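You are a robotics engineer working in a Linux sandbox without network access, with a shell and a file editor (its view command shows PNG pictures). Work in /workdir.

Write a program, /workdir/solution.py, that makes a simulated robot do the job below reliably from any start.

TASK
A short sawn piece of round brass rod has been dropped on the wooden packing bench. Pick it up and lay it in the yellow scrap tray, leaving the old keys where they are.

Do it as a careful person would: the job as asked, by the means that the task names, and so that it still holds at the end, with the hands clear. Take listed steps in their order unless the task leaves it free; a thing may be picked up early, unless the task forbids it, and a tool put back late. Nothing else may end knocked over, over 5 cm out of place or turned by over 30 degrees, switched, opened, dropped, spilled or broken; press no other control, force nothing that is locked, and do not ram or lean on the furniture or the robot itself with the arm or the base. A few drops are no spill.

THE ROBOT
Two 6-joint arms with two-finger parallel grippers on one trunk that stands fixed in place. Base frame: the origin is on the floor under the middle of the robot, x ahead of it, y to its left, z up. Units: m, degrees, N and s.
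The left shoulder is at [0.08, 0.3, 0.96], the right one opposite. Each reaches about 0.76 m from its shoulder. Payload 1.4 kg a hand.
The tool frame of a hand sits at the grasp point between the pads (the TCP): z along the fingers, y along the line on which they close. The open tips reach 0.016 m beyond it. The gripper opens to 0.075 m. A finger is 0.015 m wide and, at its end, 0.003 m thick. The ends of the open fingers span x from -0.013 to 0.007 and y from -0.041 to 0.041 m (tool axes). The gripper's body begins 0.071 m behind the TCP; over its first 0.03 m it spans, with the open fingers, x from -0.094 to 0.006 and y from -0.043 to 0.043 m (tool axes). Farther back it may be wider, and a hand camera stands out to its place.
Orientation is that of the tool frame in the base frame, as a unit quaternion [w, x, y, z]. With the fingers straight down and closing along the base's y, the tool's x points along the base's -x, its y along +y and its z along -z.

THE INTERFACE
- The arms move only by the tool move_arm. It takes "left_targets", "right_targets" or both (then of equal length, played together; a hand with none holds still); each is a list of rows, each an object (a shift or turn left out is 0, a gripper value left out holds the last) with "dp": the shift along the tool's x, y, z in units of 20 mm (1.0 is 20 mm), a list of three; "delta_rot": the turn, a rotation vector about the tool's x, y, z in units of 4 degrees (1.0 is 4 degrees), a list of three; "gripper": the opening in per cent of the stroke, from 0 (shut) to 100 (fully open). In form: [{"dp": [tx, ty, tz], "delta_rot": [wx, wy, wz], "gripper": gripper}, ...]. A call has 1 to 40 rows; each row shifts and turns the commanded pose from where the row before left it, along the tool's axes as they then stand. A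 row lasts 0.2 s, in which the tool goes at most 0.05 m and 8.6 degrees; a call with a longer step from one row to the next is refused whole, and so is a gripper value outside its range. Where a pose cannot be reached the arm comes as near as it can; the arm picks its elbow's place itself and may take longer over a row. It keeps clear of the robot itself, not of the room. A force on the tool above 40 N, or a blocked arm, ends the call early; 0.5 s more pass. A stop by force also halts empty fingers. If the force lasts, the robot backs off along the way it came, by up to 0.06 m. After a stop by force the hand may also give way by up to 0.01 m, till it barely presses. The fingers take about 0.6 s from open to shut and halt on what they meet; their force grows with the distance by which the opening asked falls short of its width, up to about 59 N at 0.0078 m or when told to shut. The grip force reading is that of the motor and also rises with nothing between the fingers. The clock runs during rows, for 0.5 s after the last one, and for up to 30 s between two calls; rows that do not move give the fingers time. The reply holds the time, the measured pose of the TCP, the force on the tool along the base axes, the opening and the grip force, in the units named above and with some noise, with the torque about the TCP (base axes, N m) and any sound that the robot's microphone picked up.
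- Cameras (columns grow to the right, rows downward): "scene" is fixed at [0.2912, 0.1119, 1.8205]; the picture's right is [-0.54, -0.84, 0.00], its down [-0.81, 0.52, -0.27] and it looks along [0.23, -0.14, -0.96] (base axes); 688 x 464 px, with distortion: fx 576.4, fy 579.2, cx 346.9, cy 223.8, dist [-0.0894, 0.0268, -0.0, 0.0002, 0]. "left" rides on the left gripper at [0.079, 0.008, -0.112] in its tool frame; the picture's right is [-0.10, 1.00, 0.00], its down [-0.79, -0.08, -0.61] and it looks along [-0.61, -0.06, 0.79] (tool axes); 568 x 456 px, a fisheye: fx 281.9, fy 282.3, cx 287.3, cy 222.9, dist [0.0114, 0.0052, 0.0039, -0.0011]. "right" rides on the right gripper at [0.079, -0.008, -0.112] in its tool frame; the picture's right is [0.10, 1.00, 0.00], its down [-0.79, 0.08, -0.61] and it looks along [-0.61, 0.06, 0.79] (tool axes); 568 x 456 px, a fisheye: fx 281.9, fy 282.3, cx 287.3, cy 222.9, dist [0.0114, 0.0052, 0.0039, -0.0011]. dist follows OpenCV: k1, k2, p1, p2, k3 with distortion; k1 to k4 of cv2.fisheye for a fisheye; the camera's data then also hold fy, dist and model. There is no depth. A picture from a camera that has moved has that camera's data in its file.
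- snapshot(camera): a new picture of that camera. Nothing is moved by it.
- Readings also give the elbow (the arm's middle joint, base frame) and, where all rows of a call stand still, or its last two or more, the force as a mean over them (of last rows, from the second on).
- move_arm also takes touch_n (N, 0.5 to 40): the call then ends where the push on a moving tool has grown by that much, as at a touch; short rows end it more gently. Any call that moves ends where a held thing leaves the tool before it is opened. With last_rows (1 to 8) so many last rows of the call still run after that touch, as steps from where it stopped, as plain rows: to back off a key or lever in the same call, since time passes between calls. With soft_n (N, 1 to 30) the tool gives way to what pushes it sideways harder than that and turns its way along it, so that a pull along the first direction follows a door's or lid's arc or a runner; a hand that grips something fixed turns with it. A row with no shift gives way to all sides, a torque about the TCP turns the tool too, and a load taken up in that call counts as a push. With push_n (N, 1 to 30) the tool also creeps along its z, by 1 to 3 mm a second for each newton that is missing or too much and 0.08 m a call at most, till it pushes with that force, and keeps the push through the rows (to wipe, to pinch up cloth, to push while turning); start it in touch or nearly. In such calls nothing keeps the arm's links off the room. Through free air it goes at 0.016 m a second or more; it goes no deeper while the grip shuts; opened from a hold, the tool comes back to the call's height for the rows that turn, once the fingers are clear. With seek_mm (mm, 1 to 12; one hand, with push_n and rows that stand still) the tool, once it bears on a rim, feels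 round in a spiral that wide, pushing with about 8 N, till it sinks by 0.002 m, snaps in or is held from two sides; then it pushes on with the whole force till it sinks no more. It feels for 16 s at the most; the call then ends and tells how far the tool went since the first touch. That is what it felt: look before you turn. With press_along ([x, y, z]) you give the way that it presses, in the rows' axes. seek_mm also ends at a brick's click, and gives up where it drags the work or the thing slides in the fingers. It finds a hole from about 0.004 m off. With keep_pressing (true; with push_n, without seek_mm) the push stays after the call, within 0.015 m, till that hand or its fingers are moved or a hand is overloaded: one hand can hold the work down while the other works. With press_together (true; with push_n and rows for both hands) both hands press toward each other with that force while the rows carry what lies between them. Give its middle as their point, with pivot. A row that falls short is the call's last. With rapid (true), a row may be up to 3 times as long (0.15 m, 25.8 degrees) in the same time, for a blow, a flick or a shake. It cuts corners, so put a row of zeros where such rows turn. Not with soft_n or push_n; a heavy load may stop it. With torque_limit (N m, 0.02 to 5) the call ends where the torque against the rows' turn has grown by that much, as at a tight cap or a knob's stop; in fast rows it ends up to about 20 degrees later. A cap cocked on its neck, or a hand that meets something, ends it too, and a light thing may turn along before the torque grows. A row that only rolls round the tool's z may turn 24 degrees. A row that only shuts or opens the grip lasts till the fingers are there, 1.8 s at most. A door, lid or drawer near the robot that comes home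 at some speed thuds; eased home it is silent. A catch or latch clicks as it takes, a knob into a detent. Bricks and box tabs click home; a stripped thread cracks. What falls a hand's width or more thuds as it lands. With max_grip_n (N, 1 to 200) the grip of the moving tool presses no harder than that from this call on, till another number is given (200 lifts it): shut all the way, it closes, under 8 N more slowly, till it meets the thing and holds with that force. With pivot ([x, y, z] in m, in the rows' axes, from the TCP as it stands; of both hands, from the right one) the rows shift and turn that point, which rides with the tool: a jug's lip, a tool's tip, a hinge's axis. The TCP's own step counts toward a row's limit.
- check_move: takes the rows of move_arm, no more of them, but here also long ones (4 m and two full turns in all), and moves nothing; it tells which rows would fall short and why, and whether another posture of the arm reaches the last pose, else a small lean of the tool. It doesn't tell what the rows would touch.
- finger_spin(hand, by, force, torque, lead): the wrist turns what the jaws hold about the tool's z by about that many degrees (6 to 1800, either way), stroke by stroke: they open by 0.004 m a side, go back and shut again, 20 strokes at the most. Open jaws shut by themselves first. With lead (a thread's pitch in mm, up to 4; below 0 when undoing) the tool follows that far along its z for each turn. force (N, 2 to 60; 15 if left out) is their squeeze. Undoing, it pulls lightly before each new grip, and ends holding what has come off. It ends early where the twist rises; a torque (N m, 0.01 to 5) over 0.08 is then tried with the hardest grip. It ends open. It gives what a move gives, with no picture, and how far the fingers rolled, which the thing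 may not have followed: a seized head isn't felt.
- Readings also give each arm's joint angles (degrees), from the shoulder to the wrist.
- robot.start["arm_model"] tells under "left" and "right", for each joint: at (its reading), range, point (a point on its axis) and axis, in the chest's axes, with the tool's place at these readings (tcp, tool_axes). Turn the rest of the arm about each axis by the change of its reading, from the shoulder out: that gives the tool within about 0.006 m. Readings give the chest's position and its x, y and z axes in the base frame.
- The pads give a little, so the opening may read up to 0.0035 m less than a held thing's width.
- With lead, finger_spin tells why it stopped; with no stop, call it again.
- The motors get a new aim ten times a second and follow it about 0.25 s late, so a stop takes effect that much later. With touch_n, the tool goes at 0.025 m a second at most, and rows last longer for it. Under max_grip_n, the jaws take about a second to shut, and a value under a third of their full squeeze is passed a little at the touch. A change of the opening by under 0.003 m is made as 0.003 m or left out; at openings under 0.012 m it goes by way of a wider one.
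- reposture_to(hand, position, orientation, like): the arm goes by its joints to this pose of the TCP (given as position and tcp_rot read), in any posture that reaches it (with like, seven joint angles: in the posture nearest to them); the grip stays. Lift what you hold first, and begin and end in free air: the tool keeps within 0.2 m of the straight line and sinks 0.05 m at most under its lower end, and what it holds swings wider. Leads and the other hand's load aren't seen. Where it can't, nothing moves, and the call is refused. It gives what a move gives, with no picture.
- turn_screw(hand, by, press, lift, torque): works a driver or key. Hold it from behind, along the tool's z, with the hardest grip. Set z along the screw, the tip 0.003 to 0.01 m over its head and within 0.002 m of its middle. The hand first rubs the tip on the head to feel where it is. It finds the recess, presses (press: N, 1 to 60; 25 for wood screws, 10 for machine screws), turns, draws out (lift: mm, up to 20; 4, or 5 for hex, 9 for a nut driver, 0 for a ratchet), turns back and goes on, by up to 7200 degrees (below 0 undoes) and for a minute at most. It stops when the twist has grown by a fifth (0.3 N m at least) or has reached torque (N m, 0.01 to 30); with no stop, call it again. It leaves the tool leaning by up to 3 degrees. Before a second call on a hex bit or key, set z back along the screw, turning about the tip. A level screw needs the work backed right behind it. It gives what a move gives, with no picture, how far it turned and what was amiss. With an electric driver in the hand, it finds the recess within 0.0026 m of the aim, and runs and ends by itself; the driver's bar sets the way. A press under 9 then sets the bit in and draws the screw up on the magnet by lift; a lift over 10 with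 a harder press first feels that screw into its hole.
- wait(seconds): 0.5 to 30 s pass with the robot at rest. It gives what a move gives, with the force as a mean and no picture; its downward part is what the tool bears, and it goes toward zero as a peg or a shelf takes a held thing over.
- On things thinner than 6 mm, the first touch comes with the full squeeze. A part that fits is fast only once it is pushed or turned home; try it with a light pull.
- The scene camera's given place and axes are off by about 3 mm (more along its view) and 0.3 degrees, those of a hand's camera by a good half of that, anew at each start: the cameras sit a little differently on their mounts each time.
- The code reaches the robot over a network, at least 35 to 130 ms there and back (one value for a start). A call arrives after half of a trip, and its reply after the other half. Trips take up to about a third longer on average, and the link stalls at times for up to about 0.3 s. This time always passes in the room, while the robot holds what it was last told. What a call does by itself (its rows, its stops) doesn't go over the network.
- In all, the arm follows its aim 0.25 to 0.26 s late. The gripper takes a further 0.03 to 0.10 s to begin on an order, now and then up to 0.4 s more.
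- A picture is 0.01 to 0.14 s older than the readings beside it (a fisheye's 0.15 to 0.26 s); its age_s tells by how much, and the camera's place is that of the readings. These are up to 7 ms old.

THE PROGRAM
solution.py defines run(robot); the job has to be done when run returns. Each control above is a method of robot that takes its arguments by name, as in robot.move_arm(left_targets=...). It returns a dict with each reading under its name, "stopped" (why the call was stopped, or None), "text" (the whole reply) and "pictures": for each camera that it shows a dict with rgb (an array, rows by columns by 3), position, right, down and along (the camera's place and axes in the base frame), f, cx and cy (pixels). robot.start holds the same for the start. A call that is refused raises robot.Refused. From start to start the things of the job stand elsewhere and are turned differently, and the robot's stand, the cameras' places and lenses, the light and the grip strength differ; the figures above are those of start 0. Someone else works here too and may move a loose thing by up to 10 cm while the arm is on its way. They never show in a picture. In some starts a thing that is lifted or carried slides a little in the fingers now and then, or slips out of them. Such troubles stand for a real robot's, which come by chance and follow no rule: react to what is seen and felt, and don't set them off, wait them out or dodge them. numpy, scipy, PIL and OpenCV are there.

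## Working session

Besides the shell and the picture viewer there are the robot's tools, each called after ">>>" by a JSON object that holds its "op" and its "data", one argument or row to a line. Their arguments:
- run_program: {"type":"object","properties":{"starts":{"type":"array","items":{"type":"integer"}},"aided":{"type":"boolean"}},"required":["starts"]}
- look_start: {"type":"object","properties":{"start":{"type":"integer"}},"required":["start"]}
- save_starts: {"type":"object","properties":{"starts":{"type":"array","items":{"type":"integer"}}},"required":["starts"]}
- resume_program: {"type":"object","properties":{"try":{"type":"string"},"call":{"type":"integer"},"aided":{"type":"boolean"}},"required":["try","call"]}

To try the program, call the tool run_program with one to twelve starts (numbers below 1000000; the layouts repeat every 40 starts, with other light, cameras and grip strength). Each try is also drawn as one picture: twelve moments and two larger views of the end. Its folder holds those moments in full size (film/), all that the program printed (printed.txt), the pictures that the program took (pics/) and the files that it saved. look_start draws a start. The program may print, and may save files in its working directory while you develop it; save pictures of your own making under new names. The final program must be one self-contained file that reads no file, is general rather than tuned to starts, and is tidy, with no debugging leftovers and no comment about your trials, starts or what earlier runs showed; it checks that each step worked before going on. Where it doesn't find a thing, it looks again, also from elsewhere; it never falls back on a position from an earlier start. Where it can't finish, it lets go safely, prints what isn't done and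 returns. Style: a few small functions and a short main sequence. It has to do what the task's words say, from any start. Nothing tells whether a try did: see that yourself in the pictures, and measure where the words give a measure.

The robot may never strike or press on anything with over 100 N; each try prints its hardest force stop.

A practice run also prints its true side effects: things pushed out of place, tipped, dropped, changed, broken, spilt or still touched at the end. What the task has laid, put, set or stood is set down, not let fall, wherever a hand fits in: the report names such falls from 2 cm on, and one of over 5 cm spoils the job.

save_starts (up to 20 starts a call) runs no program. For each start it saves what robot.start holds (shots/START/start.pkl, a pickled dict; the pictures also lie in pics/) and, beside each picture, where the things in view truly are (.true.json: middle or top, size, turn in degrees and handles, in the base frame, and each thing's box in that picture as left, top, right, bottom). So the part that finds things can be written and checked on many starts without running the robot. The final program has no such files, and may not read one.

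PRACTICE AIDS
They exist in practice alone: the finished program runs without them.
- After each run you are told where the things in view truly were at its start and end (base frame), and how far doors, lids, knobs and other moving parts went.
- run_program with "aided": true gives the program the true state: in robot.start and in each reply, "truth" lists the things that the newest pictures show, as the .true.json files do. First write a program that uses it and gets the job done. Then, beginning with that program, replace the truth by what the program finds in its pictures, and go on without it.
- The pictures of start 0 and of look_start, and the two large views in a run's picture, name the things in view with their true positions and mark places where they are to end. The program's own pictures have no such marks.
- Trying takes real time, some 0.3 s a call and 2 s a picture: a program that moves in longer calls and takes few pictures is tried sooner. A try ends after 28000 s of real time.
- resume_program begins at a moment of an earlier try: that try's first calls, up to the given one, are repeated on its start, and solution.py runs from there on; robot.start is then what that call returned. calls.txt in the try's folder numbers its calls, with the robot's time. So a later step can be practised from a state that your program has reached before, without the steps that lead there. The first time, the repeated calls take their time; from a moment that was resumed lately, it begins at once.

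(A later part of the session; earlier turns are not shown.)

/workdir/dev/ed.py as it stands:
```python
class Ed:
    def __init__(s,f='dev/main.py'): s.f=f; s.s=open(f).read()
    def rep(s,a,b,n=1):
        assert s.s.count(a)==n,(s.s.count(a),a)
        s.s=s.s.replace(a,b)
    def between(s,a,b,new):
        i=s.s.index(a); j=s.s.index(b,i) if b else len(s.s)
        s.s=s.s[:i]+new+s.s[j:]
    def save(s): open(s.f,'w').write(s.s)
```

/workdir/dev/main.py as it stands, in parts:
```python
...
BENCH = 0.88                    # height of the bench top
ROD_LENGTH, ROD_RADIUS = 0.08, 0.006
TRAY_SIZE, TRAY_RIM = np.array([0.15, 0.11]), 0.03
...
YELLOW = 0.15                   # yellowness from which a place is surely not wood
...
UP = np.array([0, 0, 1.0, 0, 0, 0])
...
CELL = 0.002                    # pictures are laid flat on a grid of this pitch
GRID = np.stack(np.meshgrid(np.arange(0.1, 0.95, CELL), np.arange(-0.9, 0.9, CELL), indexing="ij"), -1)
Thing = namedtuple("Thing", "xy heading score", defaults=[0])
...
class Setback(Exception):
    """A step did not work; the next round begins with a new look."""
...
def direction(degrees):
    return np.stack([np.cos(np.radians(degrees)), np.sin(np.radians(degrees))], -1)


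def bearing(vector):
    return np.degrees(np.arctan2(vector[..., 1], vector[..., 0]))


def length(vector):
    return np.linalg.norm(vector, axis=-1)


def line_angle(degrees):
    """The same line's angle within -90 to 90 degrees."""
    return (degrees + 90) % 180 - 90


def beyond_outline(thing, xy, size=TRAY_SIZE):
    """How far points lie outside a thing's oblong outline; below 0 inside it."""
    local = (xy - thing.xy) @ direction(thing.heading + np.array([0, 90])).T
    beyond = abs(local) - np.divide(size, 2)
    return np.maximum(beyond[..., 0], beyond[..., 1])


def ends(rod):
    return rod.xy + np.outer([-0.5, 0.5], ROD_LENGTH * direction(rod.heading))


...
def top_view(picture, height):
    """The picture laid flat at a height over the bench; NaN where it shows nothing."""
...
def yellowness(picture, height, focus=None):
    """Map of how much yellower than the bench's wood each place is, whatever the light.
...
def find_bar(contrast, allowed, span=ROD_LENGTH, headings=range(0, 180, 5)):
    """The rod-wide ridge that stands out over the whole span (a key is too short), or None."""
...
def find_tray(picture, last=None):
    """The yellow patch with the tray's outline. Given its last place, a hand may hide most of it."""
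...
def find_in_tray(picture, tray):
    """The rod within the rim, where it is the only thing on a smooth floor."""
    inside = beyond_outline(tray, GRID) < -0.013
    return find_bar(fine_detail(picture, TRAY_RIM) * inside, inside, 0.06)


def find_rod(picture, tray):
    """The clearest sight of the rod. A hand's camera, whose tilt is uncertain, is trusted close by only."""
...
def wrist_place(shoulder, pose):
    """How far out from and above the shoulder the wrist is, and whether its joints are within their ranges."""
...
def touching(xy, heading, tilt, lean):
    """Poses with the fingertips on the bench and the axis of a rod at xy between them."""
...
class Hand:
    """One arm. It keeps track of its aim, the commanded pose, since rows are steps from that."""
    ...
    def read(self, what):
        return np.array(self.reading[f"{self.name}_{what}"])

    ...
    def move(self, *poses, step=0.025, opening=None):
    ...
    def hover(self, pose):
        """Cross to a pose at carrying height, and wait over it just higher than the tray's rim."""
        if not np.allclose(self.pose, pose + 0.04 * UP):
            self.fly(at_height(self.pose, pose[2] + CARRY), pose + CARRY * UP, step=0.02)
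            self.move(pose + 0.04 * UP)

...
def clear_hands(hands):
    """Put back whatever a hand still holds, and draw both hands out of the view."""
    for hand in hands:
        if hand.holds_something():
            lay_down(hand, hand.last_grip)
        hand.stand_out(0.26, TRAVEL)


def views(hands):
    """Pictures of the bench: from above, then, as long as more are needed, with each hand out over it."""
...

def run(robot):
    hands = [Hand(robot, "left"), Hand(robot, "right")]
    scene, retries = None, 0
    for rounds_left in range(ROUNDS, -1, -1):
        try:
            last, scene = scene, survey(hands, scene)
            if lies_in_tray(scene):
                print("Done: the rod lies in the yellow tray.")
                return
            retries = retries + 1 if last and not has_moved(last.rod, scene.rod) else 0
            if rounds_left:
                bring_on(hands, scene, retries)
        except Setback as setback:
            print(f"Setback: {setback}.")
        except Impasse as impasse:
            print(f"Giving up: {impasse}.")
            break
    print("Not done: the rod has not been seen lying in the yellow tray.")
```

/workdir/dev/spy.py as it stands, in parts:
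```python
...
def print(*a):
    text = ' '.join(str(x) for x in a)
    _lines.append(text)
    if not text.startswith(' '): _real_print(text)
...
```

View /tmp/tiles.png

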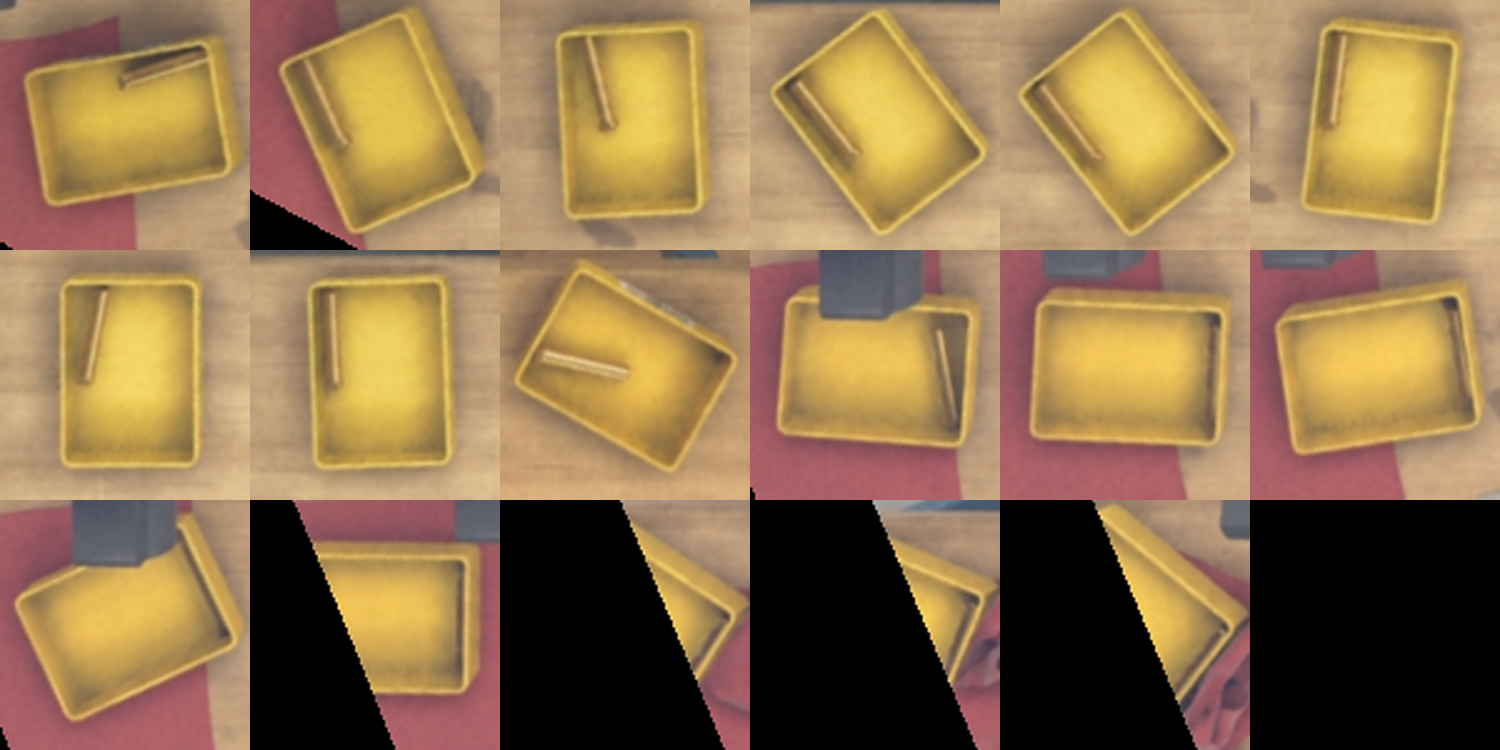

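```bash
cd /workdir && cat > dev/e8.py <<'EOF'


_normal = run
def run(robot):
    hands = [Hand(robot, "left"), Hand(robot, "right")]
    clear_hands(hands)
    tray = None
    try:
        for picture in views(hands):
            tray = tray or find_tray(picture)
            rod = find_rod(picture, tray)
            t = find_tray(picture) if picture["model"] == "fisheye" else None
            print("VIEW", picture["model"], np.round(picture["position"], 2), rod and (np.round(rod.xy, 3), rod.heading, round(float(rod.score), 3)), t and (t.xy, t.heading))
    except Setback as s:
        print("Setback", s)
    _normal(robot)
EOF
python3 - <<'EOF'
s=open('/workdir/dev/main.py').read()+open('/workdir/dev/e8.py').read().replace('_normal(robot)','_normal(robot, hands)')+open('/workdir/dev/spy.py').read()
s=s.replace('''def run(robot):
    hands = [Hand(robot, "left"), Hand(robot, "right")]
    scene, retries''','''def run(robot, hands):
    scene, retries''')
open('/workdir/solution.py','w').write(s)
EOF
python3 -c "import ast;ast.parse(open('/workdir/solution.py').read())"
```

```text
(no output)
```

>>> {"op": "run_program", "data": {
  "starts": [1301,1304,1329,1310],
  "aided": true
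}}

```text
start 1301: the program ran to its end; ended at 126 s after 71 calls; force stops 0; side effects: none; picture: runs/021_start1301/film.png
truly, at the start (base frame, m): plug follower middle [0.469, 0.593, 0.886], turned -97.0 degrees; brass scrap tray top [0.431, 0.337, 0.883], turned -75.0 degrees; polishing cloth middle [0.035, 0.814, 0.881], its own corners [[-0.127, 0.76, 0.881], [-0.123, 0.757, 0.883], [0.089, 0.97, 0.883], [0.089, 0.971, 0.881]], 52% lying open; brass scrap tray middle [0.431, 0.337, 0.895], turned -75.0 degrees; old key middle [0.357, 0.825, 0.881], turned -55.0 degrees; old key middle [0.379, 0.875, 0.881], turned -63.0 degrees
truly, at the end (base frame, m): plug follower middle [0.436, 0.338, 0.889], turned 118.0 degrees; brass scrap tray top [0.437, 0.34, 0.883], turned -75.0 degrees; polishing cloth middle [0.035, 0.814, 0.881], its own corners [[-0.127, 0.76, 0.881], [-0.123, 0.757, 0.883], [0.089, 0.97, 0.883], [0.089, 0.971, 0.881]], 52% lying open; brass scrap tray middle [0.437, 0.34, 0.895], turned -75.0 degrees; old key middle [0.357, 0.825, 0.881], turned -55.0 degrees; old key middle [0.379, 0.875, 0.881], turned -63.0 degrees
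VIEW radial [ 0.17 -0.17  2.31] (array([0.467, 0.595]), 80, 0.083) None
VIEW radial [ 0.17 -0.17  2.31] None None
VIEW fisheye [0.31 0.47 1.11] (array([0.477, 0.607]), 80, 0.116) None
VIEW radial [ 0.17 -0.17  2.31] (array([0.467, 0.594]), 85, 0.09) None
VIEW fisheye [0.17 0.58 1.11] (array([0.45 , 0.603]), 75, 0.142) None
VIEW radial [ 0.17 -0.17  2.31] (array([0.467, 0.596]), 80, 0.083) None
VIEW fisheye [-0.01  0.6   1.11] None None
VIEW radial [ 0.17 -0.17  2.31] (array([0.467, 0.596]), 80, 0.084) None
VIEW fisheye [ 0.31 -0.48  1.11] None None
VIEW radial [ 0.17 -0.17  2.31] (array([0.467, 0.596]), 80, 0.082) None
VIEW fisheye [ 0.36 -0.31  1.11] None None
VIEW radial [ 0.17 -0.17  2.31] (array([0.467, 0.596]), 80, 0.081) None
VIEW fisheye [ 0.31 -0.13  1.11] None (array([0.426, 0.304]), 105)
Setback: the left hand missed the rod or caught something else with it.
Done: the rod lies in the yellow tray.

start 1304: the program ran to its end; ended at 140 s after 82 calls; force stops 0; side effects: none; picture: runs/021_start1304/film.png
truly, at the start (base frame, m): plug follower middle [0.586, 0.24, 0.886], turned -63.0 degrees; brass scrap tray top [0.636, -0.063, 0.883], turned 23.0 degrees; shop rag middle [0.652, -0.451, 0.881], its own corners [[0.5, -0.335, 0.881], [0.533, -0.593, 0.881], [0.794, -0.563, 0.881], [0.762, -0.306, 0.883]], 100% lying open; polishing cloth middle [0.6, 0.551, 0.881], its own corners [[0.448, 0.627, 0.881], [0.449, 0.623, 0.883], [0.749, 0.623, 0.883], [0.749, 0.624, 0.881]], 52% lying open; brass scrap tray middle [0.636, -0.063, 0.895], turned 23.0 degrees; old key middle [0.77, -0.249, 0.881], turned -76.0 degrees; old key middle [0.77, 0.38, 0.881], turned -100.0 degrees; old key middle [0.82, -0.229, 0.881], turned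 -65.0 degrees; old key middle [0.82, 0.4, 0.881], turned -108.0 degrees
truly, at the end (base frame, m): plug follower middle [0.638, -0.062, 0.889], turned 28.0 degrees; brass scrap tray top [0.636, -0.063, 0.883], turned 23.0 degrees; shop rag middle [0.652, -0.451, 0.881], its own corners [[0.5, -0.335, 0.881], [0.533, -0.593, 0.881], [0.794, -0.563, 0.881], [0.762, -0.306, 0.883]], 100% lying open; polishing cloth middle [0.6, 0.551, 0.881], its own corners [[0.448, 0.627, 0.881], [0.449, 0.623, 0.883], [0.749, 0.623, 0.883], [0.749, 0.624, 0.881]], 52% lying open; brass scrap tray middle [0.636, -0.063, 0.895], turned 23.0 degrees
VIEW radial [0.3  0.1  1.82] (array([0.591, 0.243]), 115, 0.143) None
VIEW radial [0.3  0.1  1.82] (array([0.591, 0.243]), 115, 0.139) None
VIEW fisheye [0.32 0.13 1.11] (array([0.584, 0.23 ]), 115, 0.107) None
VIEW radial [0.3  0.1  1.82] (array([0.591, 0.242]), 120, 0.144) None
VIEW fisheye [0.37 0.31 1.11] (array([0.594, 0.237]), 120, 0.084) None
VIEW radial [0.3  0.1  1.82] (array([0.591, 0.243]), 115, 0.133) None
VIEW fisheye [0.31 0.48 1.11] None None
VIEW radial [0.3  0.1  1.82] (array([0.591, 0.243]), 115, 0.144) None
VIEW fisheye [ 0.31 -0.48  1.11] None None
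VIEW radial [0.3  0.1  1.82] (array([0.591, 0.243]), 115, 0.141) None
VIEW fisheye [ 0.37 -0.31  1.11] None (array([ 0.63, -0.08]), 18)
VIEW radial [0.3  0.1  1.82] (array([0.591, 0.243]), 115, 0.137) None
VIEW fisheye [ 0.32 -0.13  1.11] None None
Done: the rod lies in the yellow tray.

start 1329: the program ran to its end; ended at 121 s after 67 calls; force stops 0; side effects: none; picture: runs/021_start1329/film.png
truly, at the start (base frame, m): plug follower middle [0.67, 0.088, 0.886], turned 70.0 degrees; brass scrap tray top [0.543, -0.031, 0.883], turned -134.0 degrees; shop rag middle [0.652, -0.451, 0.881], its own corners [[0.5, -0.335, 0.881], [0.533, -0.593, 0.881], [0.794, -0.563, 0.881], [0.762, -0.306, 0.883]], 100% lying open; brass scrap tray middle [0.543, -0.031, 0.895], turned -134.0 degrees; polishing cloth middle [0.6, 0.551, 0.881], its own corners [[0.448, 0.627, 0.881], [0.449, 0.623, 0.883], [0.749, 0.623, 0.883], [0.749, 0.624, 0.881]], 52% lying open; old key middle [0.77, 0.29, 0.881], turned -100.0 degrees; old key middle [0.77, -0.249, 0.881], turned -76.0 degrees; old key middle [0.82, 0.31, 0.881], turned -108.0 degrees; old key middle [0.82, -0.229, 0.881], turned -65.0 degrees
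truly, at the end (base frame, m): plug follower middle [0.58, -0.022, 0.889], turned -127.0 degrees; brass scrap tray top [0.547, -0.033, 0.883], turned -133.0 degrees; brass scrap tray middle [0.547, -0.033, 0.895], turned -133.0 degrees; shop rag middle [0.652, -0.451, 0.881], its own corners [[0.5, -0.335, 0.881], [0.533, -0.593, 0.881], [0.794, -0.563, 0.881], [0.762, -0.306, 0.883]], 100% lying open; polishing cloth middle [0.6, 0.551, 0.881], its own corners [[0.448, 0.627, 0.881], [0.449, 0.623, 0.883], [0.749, 0.623, 0.883], [0.749, 0.624, 0.881]], 52% lying open
VIEW radial [0.38 0.05 1.84] (array([0.675, 0.093]), 70, 0.121) None
VIEW radial [0.38 0.05 1.84] (array([0.674, 0.092]), 70, 0.145) None
VIEW fisheye [0.32 0.13 1.11] None None
VIEW radial [0.38 0.05 1.84] (array([0.674, 0.092]), 70, 0.131) None
VIEW fisheye [0.37 0.31 1.11] None None
VIEW radial [0.38 0.05 1.84] (array([0.674, 0.093]), 70, 0.122) None
VIEW fisheye [0.3  0.48 1.11] None None
VIEW radial [0.38 0.05 1.84] (array([0.675, 0.093]), 70, 0.126) None
VIEW fisheye [ 0.31 -0.48  1.11] None None
VIEW radial [0.38 0.05 1.84] (array([0.675, 0.093]), 70, 0.123) None
VIEW fisheye [ 0.37 -0.31  1.11] None None
VIEW radial [0.38 0.05 1.84] (array([0.674, 0.093]), 70, 0.13) None
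VIEW fisheye [ 0.32 -0.13  1.11] None (array([ 0.534, -0.038]), 48)
Done: the rod lies in the yellow tray.

start 1310: the program ran to its end; ended at 98 s after 60 calls; force stops 0; side effects: none; picture: runs/021_start1310/film.png
truly, at the start (base frame, m): plug follower middle [0.688, 0.126, 0.886], turned 19.0 degrees; brass scrap tray top [0.546, -0.12, 0.883], turned -154.0 degrees; brass scrap tray middle [0.546, -0.12, 0.895], turned -154.0 degrees; polishing cloth middle [0.6, 0.501, 0.881], its own corners [[0.448, 0.577, 0.881], [0.449, 0.573, 0.883], [0.749, 0.573, 0.883], [0.749, 0.574, 0.881]], 52% lying open; shop rag middle [0.652, -0.501, 0.881], its own corners [[0.5, -0.385, 0.881], [0.533, -0.643, 0.881], [0.794, -0.613, 0.881], [0.762, -0.356, 0.883]], 100% lying open; old key middle [0.77, -0.299, 0.881], turned -76.0 degrees; old key middle [0.82, -0.279, 0.881], turned -65.0 degrees
truly, at the end (base frame, m): plug follower middle [0.55, -0.15, 0.889], turned 19.0 degrees; brass scrap tray top [0.546, -0.119, 0.883], turned -155.0 degrees; brass scrap tray middle [0.546, -0.119, 0.895], turned -155.0 degrees; polishing cloth middle [0.6, 0.501, 0.881], its own corners [[0.448, 0.577, 0.881], [0.449, 0.573, 0.883], [0.749, 0.573, 0.883], [0.749, 0.574, 0.881]], 52% lying open; shop rag middle [0.652, -0.501, 0.881], its own corners [[0.5, -0.385, 0.881], [0.533, -0.643, 0.881], [0.794, -0.613, 0.881], [0.762, -0.356, 0.883]], 100% lying open
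VIEW radial [0.31 0.05 1.83] (array([0.689, 0.128]), 20, 0.152) None
VIEW radial [0.31 0.05 1.83] (array([0.69 , 0.128]), 20, 0.15) None
VIEW fisheye [0.32 0.13 1.11] (array([ 0.517, -0.014]), 30, 0.058) None
VIEW radial [0.31 0.05 1.83] (array([0.689, 0.128]), 20, 0.153) None
VIEW fisheye [0.37 0.31 1.11] None None
VIEW radial [0.31 0.05 1.83] (array([0.689, 0.128]), 20, 0.155) None
VIEW fisheye [0.31 0.48 1.11] None None
VIEW radial [0.31 0.05 1.83] (array([0.689, 0.128]), 20, 0.154) None
VIEW fisheye [ 0.31 -0.48  1.11] None None
VIEW radial [0.31 0.05 1.83] (array([0.689, 0.128]), 20, 0.153) None
VIEW fisheye [ 0.37 -0.31  1.11] None None
VIEW radial [0.31 0.05 1.83] (array([0.689, 0.128]), 20, 0.152) None
VIEW fisheye [ 0.32 -0.13  1.11] None (array([ 0.544, -0.12 ]), 30)
Done: the rod lies in the yellow tray.
```

```bash
cd /workdir && sed -n '/VIEW fisheye \[ 0.31 -0.13/,$p' runs/021_start1301/log.txt | cut -c1-190 | head -50; python3 - <<'EOF'
import pickle,sys
sys.path.insert(0,'dev')
from main import *
L=pickle.load(open('runs/021_start1310/log.pkl','rb'))
p=L[2][2]['pictures']['left']
y=yellowness(p,ROD_RADIUS)
v=top_view(p,ROD_RADIUS)
sl=np.s_[130:350,330:620]
a=cv2.resize(np.uint8(np.nan_to_num(v[sl])),None,fx=2,fy=2)
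b=cv2.resize(np.uint8(np.clip(np.nan_to_num(y[sl])*600+100,0,255)),None,fx=2,fy=2)
i,j=np.round((np.array([0.517,-0.014])-GRID[130,330])/CELL*2).astype(int)
cv2.circle(a,(int(j),int(i)),30,(0,0,255),1)
im=np.hstack([p['rgb'][:440],a,np.dstack([b]*3)])
cv2.imwrite('/tmp/a.png',im[...,::-1])
EOF
```

```text
VIEW fisheye [ 0.31 -0.13  1.11] None (array([0.426, 0.304]), 105)
  52.2 r travel.0.6       [0.4033, -0.06, 0.9771] e[-1. -1. -3.] F[5. 3. 3.] w0.0750 g0  ROD [0.469, 0.593, 0.886] y-97.0 t0
  55.2 r travel.0.4       [0.3201, -0.3007, 0.9779] e[ 0. -0. -2.] F[2. 0. 1.] w0.0750 g0  ROD [0.469, 0.593, 0.886] y-97.0 t0
      snap 13 scene  ROD [0.469, 0.593, 0.886] y-97.0 t0
   survey Thing(xy=array([0.4673, 0.5946]), heading=80, score=np.float32(0.08217012)) Thing(xy=array([0.432, 0.34 ]), heading=105, score=0)
   grip left 0.0 [ 0.4666  0.5905  0.8974 80.8765 20.      0.    ] 0 0.07
  60.0 l travel.0.3       [0.1604, 0.5417, 0.9784] e[ 0.  2. -2.] F[2. 2. 1.] w0.0750 g0  ROD [0.469, 0.593, 0.886] y-97.0 t0
  63.6 l travel.0.6       [0.466, 0.5903, 0.9553] e[-1. -0.  8.] F[-5. -2. -1.] w0.0700 g0  ROD [0.469, 0.593, 0.886] y-97.0 t0
      snap 14 left  ROD [0.469, 0.593, 0.886] y-97.0 t0
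   sideways [-0.0005  0.0001  0.      0.      0.      0.    ] 0.13169868 [ 0.4666  0.5905  0.8974 80.8765 20.      0.    ]
      snap 15 scene  ROD [0.469, 0.593, 0.886] y-97.0 t0
  67.0 l pick_up.1.2      [0.4645, 0.5891, 0.9379] e[-2. -1. -5.] F[-3. -2. -2.] w0.0700 g0  ROD [0.505, 0.558, 0.886] y-97.0 t1
  68.2 l sink.1.1         [0.4651, 0.5901, 0.9107] e[-1. -0. -7.] F[9. 6. 2.] w0.0700 g0  ROD [0.512, 0.552, 0.886] y-97.0 t0
  69.8 l sink.0.3         [0.465, 0.5902, 0.9] e[-1. -0. 11.] F[7. 5. 8.] w0.0700 g0  ROD [0.512, 0.552, 0.886] y-97.0 t0
  70.7 l sink.0.9         [0.4648, 0.5902, 0.8997] e[-1. -0. 22.] F[ 6.  4. 10.] w0.0700 g0  ROD [0.512, 0.552, 0.886] y-97.0 t0
  74.7 l shut.1.3         [0.4632, 0.5909, 0.8997] e[-3.  0. 22.] F[-1. -1.  7.] w0.0000 g42  ROD [0.512, 0.552, 0.886] y-97.0 t0
  75.7 l let_go.0.9       [0.4628, 0.5912, 0.9007] e[-3.  1.  7.] F[-7. -4. -1.] w0.0000 g42  ROD [0.512, 0.552, 0.886] y-97.0 t0
  76.9 l let_go.0.9       [0.461, 0.5909, 0.9006] e[-5.  0.  7.] F[-1. -1.  2.] w0.0169 g0  ROD [0.512, 0.552, 0.886] y-97.0 t0
Setback: the left hand missed the rod or caught something else with it.
  78.3 l travel.1.0       [0.4521, 0.5827, 0.9738] e[-1.  1. -6.] F[-7. -4. -4.] w0.0169 g0  ROD [0.512, 0.552, 0.886] y-97.0 t0
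  81.6 l travel.0.4       [0.1612, 0.5414, 0.9791] e[ 1.  2. -1.] F[1. 4. 1.] w0.0169 g0  ROD [0.512, 0.552, 0.886] y-97.0 t0
      snap 16 scene  ROD [0.512, 0.552, 0.886] y-97.0 t0
   survey Thing(xy=array([0.5107, 0.5528]), heading=85, score=np.float32(0.08475975)) Thing(xy=array([0.432, 0.34 ]), heading=105, score=0)
   grip left 0.0 [ 0.5101  0.5463  0.8974 84.2903 30.      0.    ] 0 0.07
  86.6 l travel.0.5       [0.1608, 0.5409, 0.9791] e[ 1.  1. -1.] F[ 2. -1. -2.] w0.0169 g0  ROD [0.512, 0.552, 0.886] y-97.0 t0
  90.3 l travel.1.5       [0.5089, 0.5442, 0.9397] e[-1. -2. -8.] F[12.  4.  2.] w0.0702 g0  ROD [0.512, 0.552, 0.886] y-97.0 t0
      snap 17 left  ROD [0.512, 0.552, 0.886] y-97.0 t0
   sideways [-0.0016  0.0003  0.      0.      0.      0.    ] 0.15447094 [ 0.5101  0.5463  0.8974 84.2903 30.      0.    ]
      snap 18 scene  ROD [0.512, 0.552, 0.886] y-97.0 t0
  93.7 l pick_up.1.4      [0.5071, 0.5447, 0.9354] e[-1. -2. -7.] F[-4. -1. -2.] w0.0702 g0  ROD [0.512, 0.552, 0.886] y-97.0 t0
  94.8 l sink.1.2         [0.5071, 0.5448, 0.9102] e[-1. -2. -7.] F[8. 4. 2.] w0.0702 g0  ROD [0.512, 0.552, 0.886] y-97.0 t0
  96.4 l sink.0.3         [0.5073, 0.5458, 0.9006] e[-1. -1. 12.] F[7. 2. 8.] w0.0697 g0  ROD [0.512, 0.552, 0.886] y-97.0 t0
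  97.4 l sink.0.7         [0.5067, 0.5462, 0.9002] e[-2. -0. 22.] F[4. 0. 9.] w0.0702 g1  ROD [0.512, 0.552, 0.886] y-97.0 t0
 100.0 l shut.1.3         [0.5066, 0.5474, 0.8999] e[-2.  1. 21.] F[-5. -3.  5.] w0.0112 g55  ROD [0.51, 0.552, 0.886] y-94.0 t0
 102.8 l lift.0.9         [0.5073, 0.5456, 0.9601] e[-1. -1.  0.] F[-4. -2. -1.] w0.0112 g55  ROD [0.509, 0.55, 0.944] y-94.0 t2
   lay 0.04451976568647115 [  0.4292   0.3459   0.8974 -65.      30.       0.    ] felt 0.002543593539448996 rod [0.4292 0.3459] Thing(xy=array([0.432, 0.34 ]), heading=105, score=0)
 108.0 l hover.0.9        [0.4271, 0.3466, 0.9598] e[-2.  1. -0.] F[ 0.  1. -0.] w0.0112 g55  ROD [0.429, 0.337, 0.948] y119.0 t4
 108.8 l hover.0.8        [0.4275, 0.3468, 0.9432] e[-2.  1.  3.] F[1. 0. 1.] w0.0112 g55  ROD [0.429, 0.337, 0.931] y118.0 t3
      snap 19 scene  ROD [0.429, 0.337, 0.931] y118.0 t3
   tray Thing(xy=array([0.43 , 0.338]), heading=105, score=0) 0.6564269245136863
 112.2 l sink.0.6         [0.4287, 0.3476, 0.9235] e[-1.  2.  4.] F[-1. -0.  1.] w0.0112 g56  ROD [0.43, 0.337, 0.912] y118.0 t3
 113.4 l sink.0.7         [0.4285, 0.3476, 0.9047] e[-1.  2.  3.] F[3. 0. 1.] w0.0112 g55  ROD [0.43, 0.337, 0.893] y118.0 t3
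 114.5 l sink.1.1         [0.4296, 0.3475, 0.9004] e[ 0.  2. 18.] F[ 2.  2. 11.] w0.0112 g55  ROD [0.431, 0.337, 0.89] y118.0 t2
 115.3 l sink.1.1         [0.4298, 0.3473, 0.9001] e[ 1.  1. 22.] F[ 2.  3. 12.] w0.0112 g55  ROD [0.431, 0.337, 0.89] y119.0 t2
   height 0.00019999999999997797
 116.3 l let_go.1.1       [0.4293, 0.3472, 0.9011] e[0. 1. 7.] F[-2.  0.  3.] w0.0112 g55  ROD [0.431, 0.337, 0.89] y119.0 t2
 117.5 l let_go.0.9       [0.4286, 0.3457, 0.9015] e[-1. -0.  7.] F[-2. -0.  4.] w0.0282 g0  ROD [0.436, 0.339, 0.889] y118.0 t0 TRAY [0.437, 0.34] y-75.0
 119.8 l lift.0.7         [0.4302, 0.3457, 0.9605] e[ 1. -0. -1.] F[4. 2. 1.] w0.0282 g0  ROD [0.436, 0.338, 0.889] y118.0 t0
 120.6 l travel.1.0       [0.4287, 0.3454, 0.9743] e[-1. -1. -6.] F[-3.  0. -3.] w0.0282 g0  ROD [0.436, 0.338, 0.889] y118.0 t0
 126.2 l travel.0.5       [0.1614, 0.5379, 0.9806] e[ 1. -2.  1.] F[-0. -4. -3.] w0.0282 g0  ROD [0.436, 0.338, 0.889] y118.0 t0
```

View /tmp/a.png

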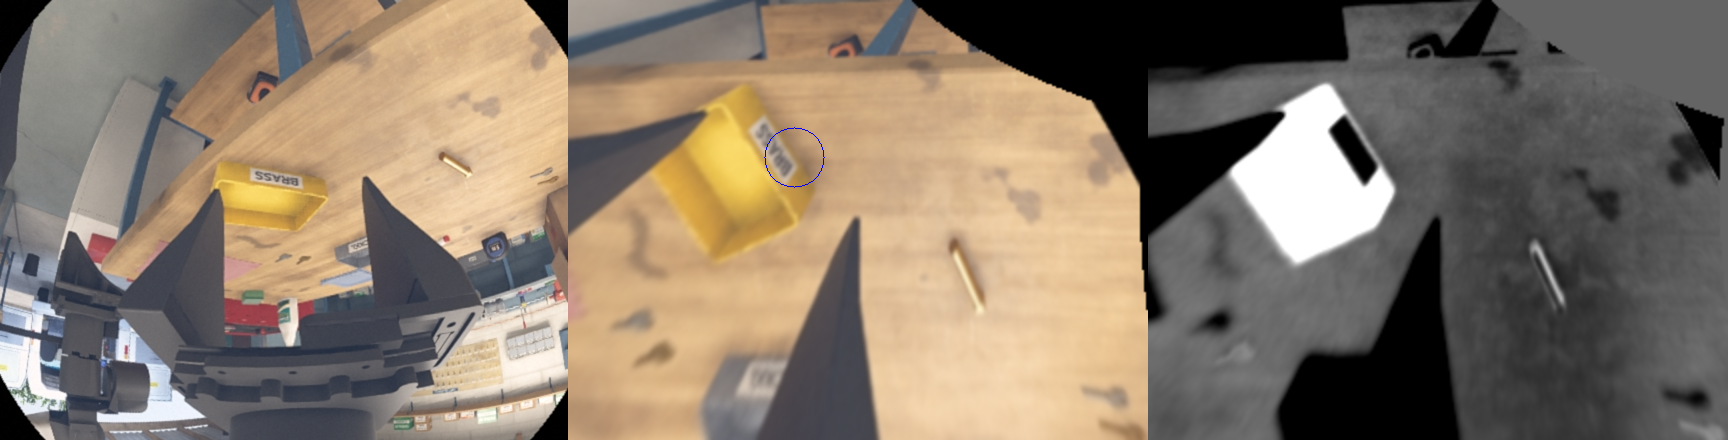

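```bash
cd /workdir && python3 - <<'EOF'
import sys
sys.path.insert(0,'dev')
from ed import Ed
e=Ed()
e.between('''def find_on_bench(picture, tray, margin=0.006):''','''def find_in_tray(picture, tray):''','''def bench_beside(tray, eye):
    """Map of the places that lie outside the tray and that its walls do not hide from a camera."""
    at_rim = GRID + (eye[:2] - GRID) * (TRAY_RIM - ROD_RADIUS) / (eye[2] - BENCH - ROD_RADIUS)
    return np.minimum(beyond_outline(tray, GRID), beyond_outline(tray, at_rim)) > 0.006


def find_on_bench(picture, tray=None):
    """A yellowish bar that is not cut off by the view or part of a larger patch. A known tray is left out first."""
    outside = bench_beside(tray, picture["position"]) if tray else True
    yellow = np.nan_to_num(yellowness(picture, ROD_RADIUS), nan=1) * outside
    _, patch, sizes, _ = cv2.connectedComponentsWithStats(np.uint8(yellow > YELLOW))
    large = (patch > 0) & (sizes[patch, cv2.CC_STAT_AREA] * CELL ** 2 > 5 * ROD_LENGTH * ROD_RADIUS)
    return find_bar(yellow, outside & (cv2.dilate(np.uint8(large), np.ones((7, 7))) == 0))


''')
e.rep('''        rod = find_on_bench(picture, tray, margin=0.05)
        return rod if rod and length(rod.xy - picture["position"][:2]) < 0.33 else None
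''','''        rod = find_on_bench(picture)
        trusted = rod and length(rod.xy - picture["position"][:2]) < 0.33 and beyond_outline(tray, rod.xy) > 0.05
        return rod if trusted else None
''')
e.save()
EOF
cat > dev/t22.py <<'EOF'
import pickle,sys,glob
from main import *
for d in sorted(glob.glob('runs/021_*')):
    L=pickle.load(open(d+'/log.pkl','rb')); tray=find_tray(L[0][2]['pictures']['scene'])
    R=[t for t in L[0][2]['truth'] if t['name']=='plug follower'][0]
    out=[]
    for who,cam,r,last in L[:13]:
        if cam=='scene': continue
        p=r['pictures'][cam]; a=find_on_bench(p); b=find_rod(p,tray)
        out.append(a and '%s err%.0f s%.3f'%('OK' if b else 'rej',1e3*length(a.xy-R['centre'][:2]),a.score))
    print(d,out)
EOF
OMP_NUM_THREADS=1 python3 dev/t22.py
cat > dev/e9.py <<'EOF'


_carry, _lay = carry, lay_down
_left = [4]
def carry(hands, grip, scene, felt):
    if not _left[0]:
        return _carry(hands, grip, scene, felt)
    _left[0] -= 1
    hand = grip.hand
    rng = np.random.default_rng(int(hand.read("position")[0] * 1e4))
    T = [t for t in hand.reading['truth'] if t['name'] == 'brass scrap tray' and 'centre' in t]
    tray = Thing(np.array(T[0]['centre'][:2]), T[0]['yaw']) if T else scene.tray
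    for _ in range(20000):
        side = rng.integers(4) * 90
        half = TRAY_SIZE[side // 90 % 2] / 2
        xy = tray.xy + (half + rng.uniform(0.012, 0.024)) * direction(tray.heading + side) + rng.uniform(-0.025, 0.025) * direction(tray.heading + side + 90)
        outward = bearing(xy - hand.shoulder)
        skew = line_angle(tray.heading + side + 90 + rng.normal() * 4 - outward)
        pose = touching((xy - grip.offset * direction(outward + skew))[None], *np.array([[outward + skew], [grip.pose[4]], [0.]]))
        out, up, ok = wrist_place(hand.shoulder, pose)
        if ok[0] and np.hypot(out, up)[0] < 0.5 and xy[0] > 0.475 and scene.room(xy + 0.06 * direction(tray.heading + side))[0] > 0.02: break
    else:
        _left[0] = 0
        return _carry(hands, grip, scene, felt)
    hand.hover(pose[0] + (felt - 0.008) * UP)
    hand.move(hand.pose, hand.pose, hand.pose, opening=0.04)
    raise Setback("DROPPED")
_survey = survey
def survey(hands, last):
    scene = _survey(hands, last)
    r = hands[0].robot.log[-1][2]
    T = [t for t in r['truth'] if t['name'] == 'brass scrap tray' and 'centre' in t]
    R = [t for t in r['truth'] if t['name'] == 'plug follower']
    if T and R:
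        tray, rod = Thing(np.array(T[0]['centre'][:2]), T[0]['yaw']), Thing(np.array(R[0]['centre'][:2]), R[0]['yaw'])
        print('STATE beyond', np.round(beyond_outline(tray, np.linspace(*ends(rod), 3)) * 1e3), 'seen off', round(1e3 * length(rod.xy - scene.rod.xy)), 'tray', tray.xy, tray.heading)
    return scene
_pick = pick_up
def pick_up(grip, scene, retries):
    print('GRIP', grip.hand.name, round(grip.cost, 1), 'tilt/lean', grip.pose[4:], 'skew', round(line_angle(grip.pose[3] - scene.rod.heading)), grip.offset, grip.opening, retries)
    return _pick(grip, scene, retries)
_draw = draw_nearer
def draw_nearer(drawing, scene, retries):
    print('DRAW', drawing.hand.name, round(drawing.cost, 1))
    return _draw(drawing, scene, retries)
EOF
cat dev/main.py dev/e9.py dev/spy.py > solution.py
```

```text
runs/021_start1301 ['OK err16 s0.116', 'OK err21 s0.142', None, None, 'rej err825 s0.129', 'rej err97 s0.097']
runs/021_start1304 ['OK err10 s0.107', 'OK err9 s0.084', None, None, None, None]
runs/021_start1310 ['OK err65 s0.047', 'rej err245 s0.084', 'rej err643 s0.139', None, 'rej err32 s0.080', 'rej err19 s0.049']
runs/021_start1329 ['rej err176 s0.083', None, None, None, 'rej err32 s0.139', 'rej err38 s0.105']
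```

>>> {"op": "run_program", "data": {
  "starts": [1300,1302,1292,1284],
  "aided": true
}}

```text
start 1300: the program ran to its end; ended at 165 s after 93 calls; force stops 0; side effects: none; picture: runs/022_start1300/film.png
truly, at the start (base frame, m): plug follower middle [0.486, 0.156, 0.886], turned -128.0 degrees; brass scrap tray top [0.521, 0.011, 0.883], turned -119.0 degrees; shop rag middle [0.652, -0.401, 0.881], its own corners [[0.5, -0.285, 0.881], [0.533, -0.543, 0.881], [0.794, -0.513, 0.881], [0.762, -0.256, 0.883]], 100% lying open; brass scrap tray middle [0.521, 0.011, 0.895], turned -119.0 degrees; polishing cloth middle [0.6, 0.601, 0.881], its own corners [[0.448, 0.677, 0.881], [0.449, 0.673, 0.883], [0.749, 0.673, 0.883], [0.749, 0.674, 0.881]], 52% lying open; old key middle [0.77, 0.338, 0.881], turned -100.0 degrees; old key middle [0.77, -0.199, 0.881], turned -76.0 degrees; old key middle [0.82, 0.358, 0.881], turned -108.0 degrees; old key middle [0.82, -0.179, 0.881], turned -65.0 degrees
truly, at the end (base frame, m): plug follower middle [0.517, 0.002, 0.889], turned 89.0 degrees; brass scrap tray top [0.512, -0.006, 0.883], turned -119.0 degrees; shop rag middle [0.652, -0.401, 0.881], its own corners [[0.5, -0.285, 0.881], [0.533, -0.543, 0.881], [0.794, -0.513, 0.881], [0.762, -0.256, 0.883]], 100% lying open; brass scrap tray middle [0.512, -0.006, 0.895], turned -119.0 degrees; polishing cloth middle [0.6, 0.601, 0.881], its own corners [[0.448, 0.677, 0.881], [0.449, 0.673, 0.883], [0.749, 0.673, 0.883], [0.749, 0.674, 0.881]], 52% lying open
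STATE beyond [74. 46. 52.] seen off 7 tray [0.521 0.011] -119.0
GRIP left 2.0 tilt/lean [30.  0.] skew 5 -0.02 0.07 0
Setback: DROPPED.
STATE beyond [25. 21. 16.] seen off 6 tray [0.516 0.001] -120.0
GRIP left 30.6 tilt/lean [30. -4.] skew -14 -0.02 0.021 0
Setback: DROPPED.
STATE beyond [39. 47. 56.] seen off 8 tray [ 0.515 -0.001] -120.0
GRIP left 3.6 tilt/lean [30.  0.] skew -6 0.01 0.045 0
Setback: DROPPED.
STATE beyond [20. 35. 51.] seen off 8 tray [ 0.515 -0.001] -120.0
GRIP left 6.2 tilt/lean [30.  4.] skew -3 0.01 0.03 0
Setback: DROPPED.
STATE beyond [17. 14. 11.] seen off 5 tray [ 0.513 -0.005] -119.0
GRIP left 42.0 tilt/lean [40.  8.] skew -20 -0.02 0.021 0
STATE beyond [-36. -55. -30.] seen off 12 tray [ 0.512 -0.006] -119.0
Done: the rod lies in the yellow tray.

start 1302: the program ran to its end; ended at 201 s after 103 calls; force stops 0; side effects: sort gold was pushed out of place; picture: runs/022_start1302/film.png
truly, at the start (base frame, m): plug follower middle [0.494, 0.076, 0.886], turned -69.0 degrees; brass scrap tray top [0.567, -0.063, 0.883], turned 78.0 degrees; brass scrap tray middle [0.567, -0.063, 0.895], turned 78.0 degrees; shop rag middle [0.652, -0.451, 0.881], its own corners [[0.5, -0.335, 0.881], [0.533, -0.593, 0.881], [0.794, -0.563, 0.881], [0.762, -0.306, 0.883]], 100% lying open; polishing cloth middle [0.6, 0.551, 0.881], its own corners [[0.448, 0.627, 0.881], [0.449, 0.623, 0.883], [0.749, 0.623, 0.883], [0.749, 0.624, 0.881]], 52% lying open; old key middle [0.77, -0.249, 0.881], turned -76.0 degrees; old key middle [0.77, 0.252, 0.881], turned -100.0 degrees; old key middle [0.82, 0.272, 0.881], turned -108.0 degrees; old key middle [0.82, -0.229, 0.881], turned -65.0 degrees
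truly, at the end (base frame, m): plug follower middle [0.547, -0.163, 0.889], turned 73.0 degrees; brass scrap tray top [0.552, -0.163, 0.883], turned 76.0 degrees; brass scrap tray middle [0.552, -0.163, 0.895], turned 76.0 degrees; shop rag middle [0.652, -0.451, 0.881], its own corners [[0.5, -0.335, 0.881], [0.533, -0.593, 0.881], [0.794, -0.563, 0.881], [0.762, -0.306, 0.883]], 100% lying open; polishing cloth middle [0.6, 0.551, 0.881], its own corners [[0.448, 0.627, 0.881], [0.449, 0.623, 0.883], [0.749, 0.623, 0.883], [0.749, 0.624, 0.881]], 52% lying open
STATE beyond [79. 46. 24.] seen off 5 tray [ 0.567 -0.063] 78.0
GRIP right 1.5 tilt/lean [35. -8.] skew -14 0 0.07 0
Setback: the rod is no longer where it was.
STATE beyond [113.  80.  47.] seen off 5 tray [ 0.567 -0.063] 78.0
GRIP left 0.0 tilt/lean [30.  0.] skew 2 0 0.07 0
Setback: a move of the left arm ended early (stopped in row 8 (left hand): the held thing left the tool; the commanded pose is now the measured one).
STATE beyond [138. 107.  76.] seen off 5 tray [ 0.567 -0.063] 78.0
GRIP left 0.1 tilt/lean [35.  0.] skew 1 0 0.07 0
Setback: a move of the left arm ended early (stopped in row 11 (left hand): the held thing left the tool; the commanded pose is now the measured one).
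STATE beyond [162. 124.  86.] seen off 4 tray [ 0.567 -0.063] 78.0
GRIP left 0.5 tilt/lean [35.  4.] skew 12 0 0.07 0
Setback: DROPPED.
STATE beyond [33. 25. 16.] seen off 3 tray [ 0.567 -0.063] 78.0
GRIP left 5.8 tilt/lean [30.  0.] skew -43 0.02 0.07 0
STATE beyond [111. 144. 176.] seen off 3 tray [ 0.545 -0.162] 76.0
GRIP right 0.0 tilt/lean [35.  0.] skew -1 0 0.07 0
STATE beyond [-34. -50. -36.] seen off 10 tray [ 0.552 -0.163] 76.0
Done: the rod lies in the yellow tray.

start 1292: the program ran to its end; ended at 48 s after 26 calls; force stops 0; side effects: none; picture: runs/022_start1292/film.png
truly, at the start (base frame, m): plug follower middle [0.635, 0.178, 0.886], turned -20.0 degrees; brass scrap tray top [0.521, 0.054, 0.883], turned -104.0 degrees; brass scrap tray middle [0.521, 0.054, 0.895], turned -104.0 degrees; shop rag middle [0.652, -0.451, 0.881], its own corners [[0.5, -0.335, 0.881], [0.533, -0.593, 0.881], [0.794, -0.563, 0.881], [0.762, -0.306, 0.883]], 100% lying open; polishing cloth middle [0.6, 0.551, 0.881], its own corners [[0.448, 0.627, 0.881], [0.449, 0.623, 0.883], [0.749, 0.623, 0.883], [0.749, 0.624, 0.881]], 52% lying open; old key middle [0.717, 0.331, 0.881], turned -100.0 degrees; old key middle [0.767, 0.351, 0.881], turned -108.0 degrees; old key middle [0.77, -0.249, 0.881], turned -76.0 degrees; old key middle [0.82, -0.229, 0.881], turned -65.0 degrees
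truly, at the end (base frame, m): plug follower middle [0.51, -0.025, 0.886], turned -15.0 degrees; brass scrap tray top [0.522, 0.058, 0.883], turned -104.0 degrees; brass scrap tray middle [0.522, 0.058, 0.895], turned -104.0 degrees; shop rag middle [0.652, -0.451, 0.881], its own corners [[0.5, -0.335, 0.881], [0.533, -0.593, 0.881], [0.794, -0.563, 0.881], [0.762, -0.306, 0.883]], 100% lying open; polishing cloth middle [0.6, 0.551, 0.881], its own corners [[0.448, 0.627, 0.881], [0.449, 0.623, 0.883], [0.749, 0.623, 0.883], [0.749, 0.624, 0.881]], 52% lying open; old key middle [0.717, 0.331, 0.881], turned -100.0 degrees
STATE beyond [77. 73. 69.] seen off 4 tray [0.521 0.054] -104.0
GRIP left 0.0 tilt/lean [35.  0.] skew -2 0 0.07 0
Setback: DROPPED.
STATE beyond [8. 8. 9.] seen off 74 tray [0.522 0.058] -104.0
Done: the rod lies in the yellow tray.

start 1284: the program ran to its end; ended at 277 s after 145 calls; force stops 0; side effects: none; picture: runs/022_start1284/film.png
truly, at the start (base frame, m): plug follower middle [0.507, 0.232, 0.886], turned -54.0 degrees; brass scrap tray top [0.562, 0.062, 0.883], turned 165.0 degrees; shop rag middle [0.652, -0.401, 0.881], its own corners [[0.5, -0.285, 0.881], [0.533, -0.543, 0.881], [0.794, -0.513, 0.881], [0.762, -0.256, 0.883]], 100% lying open; brass scrap tray middle [0.562, 0.062, 0.895], turned 165.0 degrees; old key middle [0.707, 0.381, 0.881], turned -100.0 degrees; polishing cloth middle [0.6, 0.601, 0.881], its own corners [[0.448, 0.677, 0.881], [0.449, 0.673, 0.883], [0.749, 0.673, 0.883], [0.749, 0.674, 0.881]], 52% lying open; old key middle [0.757, 0.401, 0.881], turned -108.0 degrees; old key middle [0.77, -0.199, 0.881], turned -76.0 degrees; old key middle [0.82, -0.179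, 0.881], turned -65.0 degrees
truly, at the end (base frame, m): plug follower middle [0.477, 0.145, 0.886], turned 65.0 degrees; brass scrap tray top [0.534, 0.078, 0.883], turned 155.0 degrees; brass scrap tray middle [0.534, 0.078, 0.895], turned 155.0 degrees; shop rag middle [0.652, -0.401, 0.881], its own corners [[0.5, -0.285, 0.881], [0.533, -0.543, 0.881], [0.794, -0.513, 0.881], [0.762, -0.256, 0.883]], 100% lying open; old key middle [0.707, 0.381, 0.881], turned -100.0 degrees; polishing cloth middle [0.6, 0.601, 0.881], its own corners [[0.448, 0.677, 0.881], [0.449, 0.673, 0.883], [0.749, 0.673, 0.883], [0.749, 0.674, 0.881]], 52% lying open; old key middle [0.757, 0.401, 0.881], turned -108.0 degrees
STATE beyond [120.  95.  70.] seen off 9 tray [0.562 0.062] 165.0
GRIP left 0.0 tilt/lean [30.  0.] skew 2 0 0.07 0
Setback: DROPPED.
STATE beyond [21. 25. 30.] seen off 9 tray [0.566 0.07 ] 164.0
GRIP left 17.5 tilt/lean [35.  4.] skew 17 -0.02 0.03 0
Setback: DROPPED.
STATE beyond [22. 24. 26.] seen off 8 tray [0.57  0.078] 163.0
GRIP left 17.9 tilt/lean [40.  0.] skew 18 0 0.03 1
Setback: the left hand missed the rod or caught something else with it.
STATE beyond [18. 20. 23.] seen off 7 tray [0.577 0.073] 164.0
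GRIP left 22.1 tilt/lean [40.  8.] skew 43 0.02 0.07 2
Setback: the left hand missed the rod or caught something else with it.
STATE beyond [97. 70. 43.] seen off 7 tray [0.61  0.118] 155.0
GRIP left 0.0 tilt/lean [35.  0.] skew 0 0 0.07 0
SHORT hover.7.2 row 9 (row 9: joint 4 at its end (1 is at the shoulder); short by 0.016 m and 7.0 degrees)
RESYNC left 146.3
SHORT hover.5.9 row 1 (row 1: joint 4 at its end (1 is at the shoulder); short by 0.007 m and 2.0 degrees)
Setback: the left hand does not get to its place.
RESYNC left 149.6
STATE beyond [105.  81.  57.] seen off 7 tray [0.61  0.118] 155.0
GRIP left 0.0 tilt/lean [35.  0.] skew -2 0 0.07 1
SHORT hover.4.8 row 9 (row 9: joint 4 at its end (1 is at the shoulder); short by 0.009 m and 4.0 degrees)
RESYNC left 190.0
SHORT hover.2.7 row 2 (row 2: joint 4 at its end (1 is at the shoulder); short by 0.007 m and 3.0 degrees)
Setback: DROPPED.
SHORT travel.2.7 row 2 (row 2: joint 4 at its end (1 is at the shoulder); short by 0.009 m and 0.0 degrees)
STATE beyond [34. 25. 16.] seen off 8 tray [0.61  0.118] 155.0
GRIP left 11.3 tilt/lean [40.  4.] skew -8 0.02 0.03 0
Setback: the left hand missed the rod or caught something else with it.
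STATE beyond [7. 8. 8.] seen off 11 tray [0.616 0.117] 157.0
DRAW right 18.7
Setback: the rod is no longer where it was.
STATE beyond [7. 8. 8.] seen off 10 tray [0.616 0.117] 157.0
DRAW right 19.2
STATE beyond [ 5.  5. 22.] seen off 74 tray [0.534 0.078] 155.0
Done: the rod lies in the yellow tray.
```

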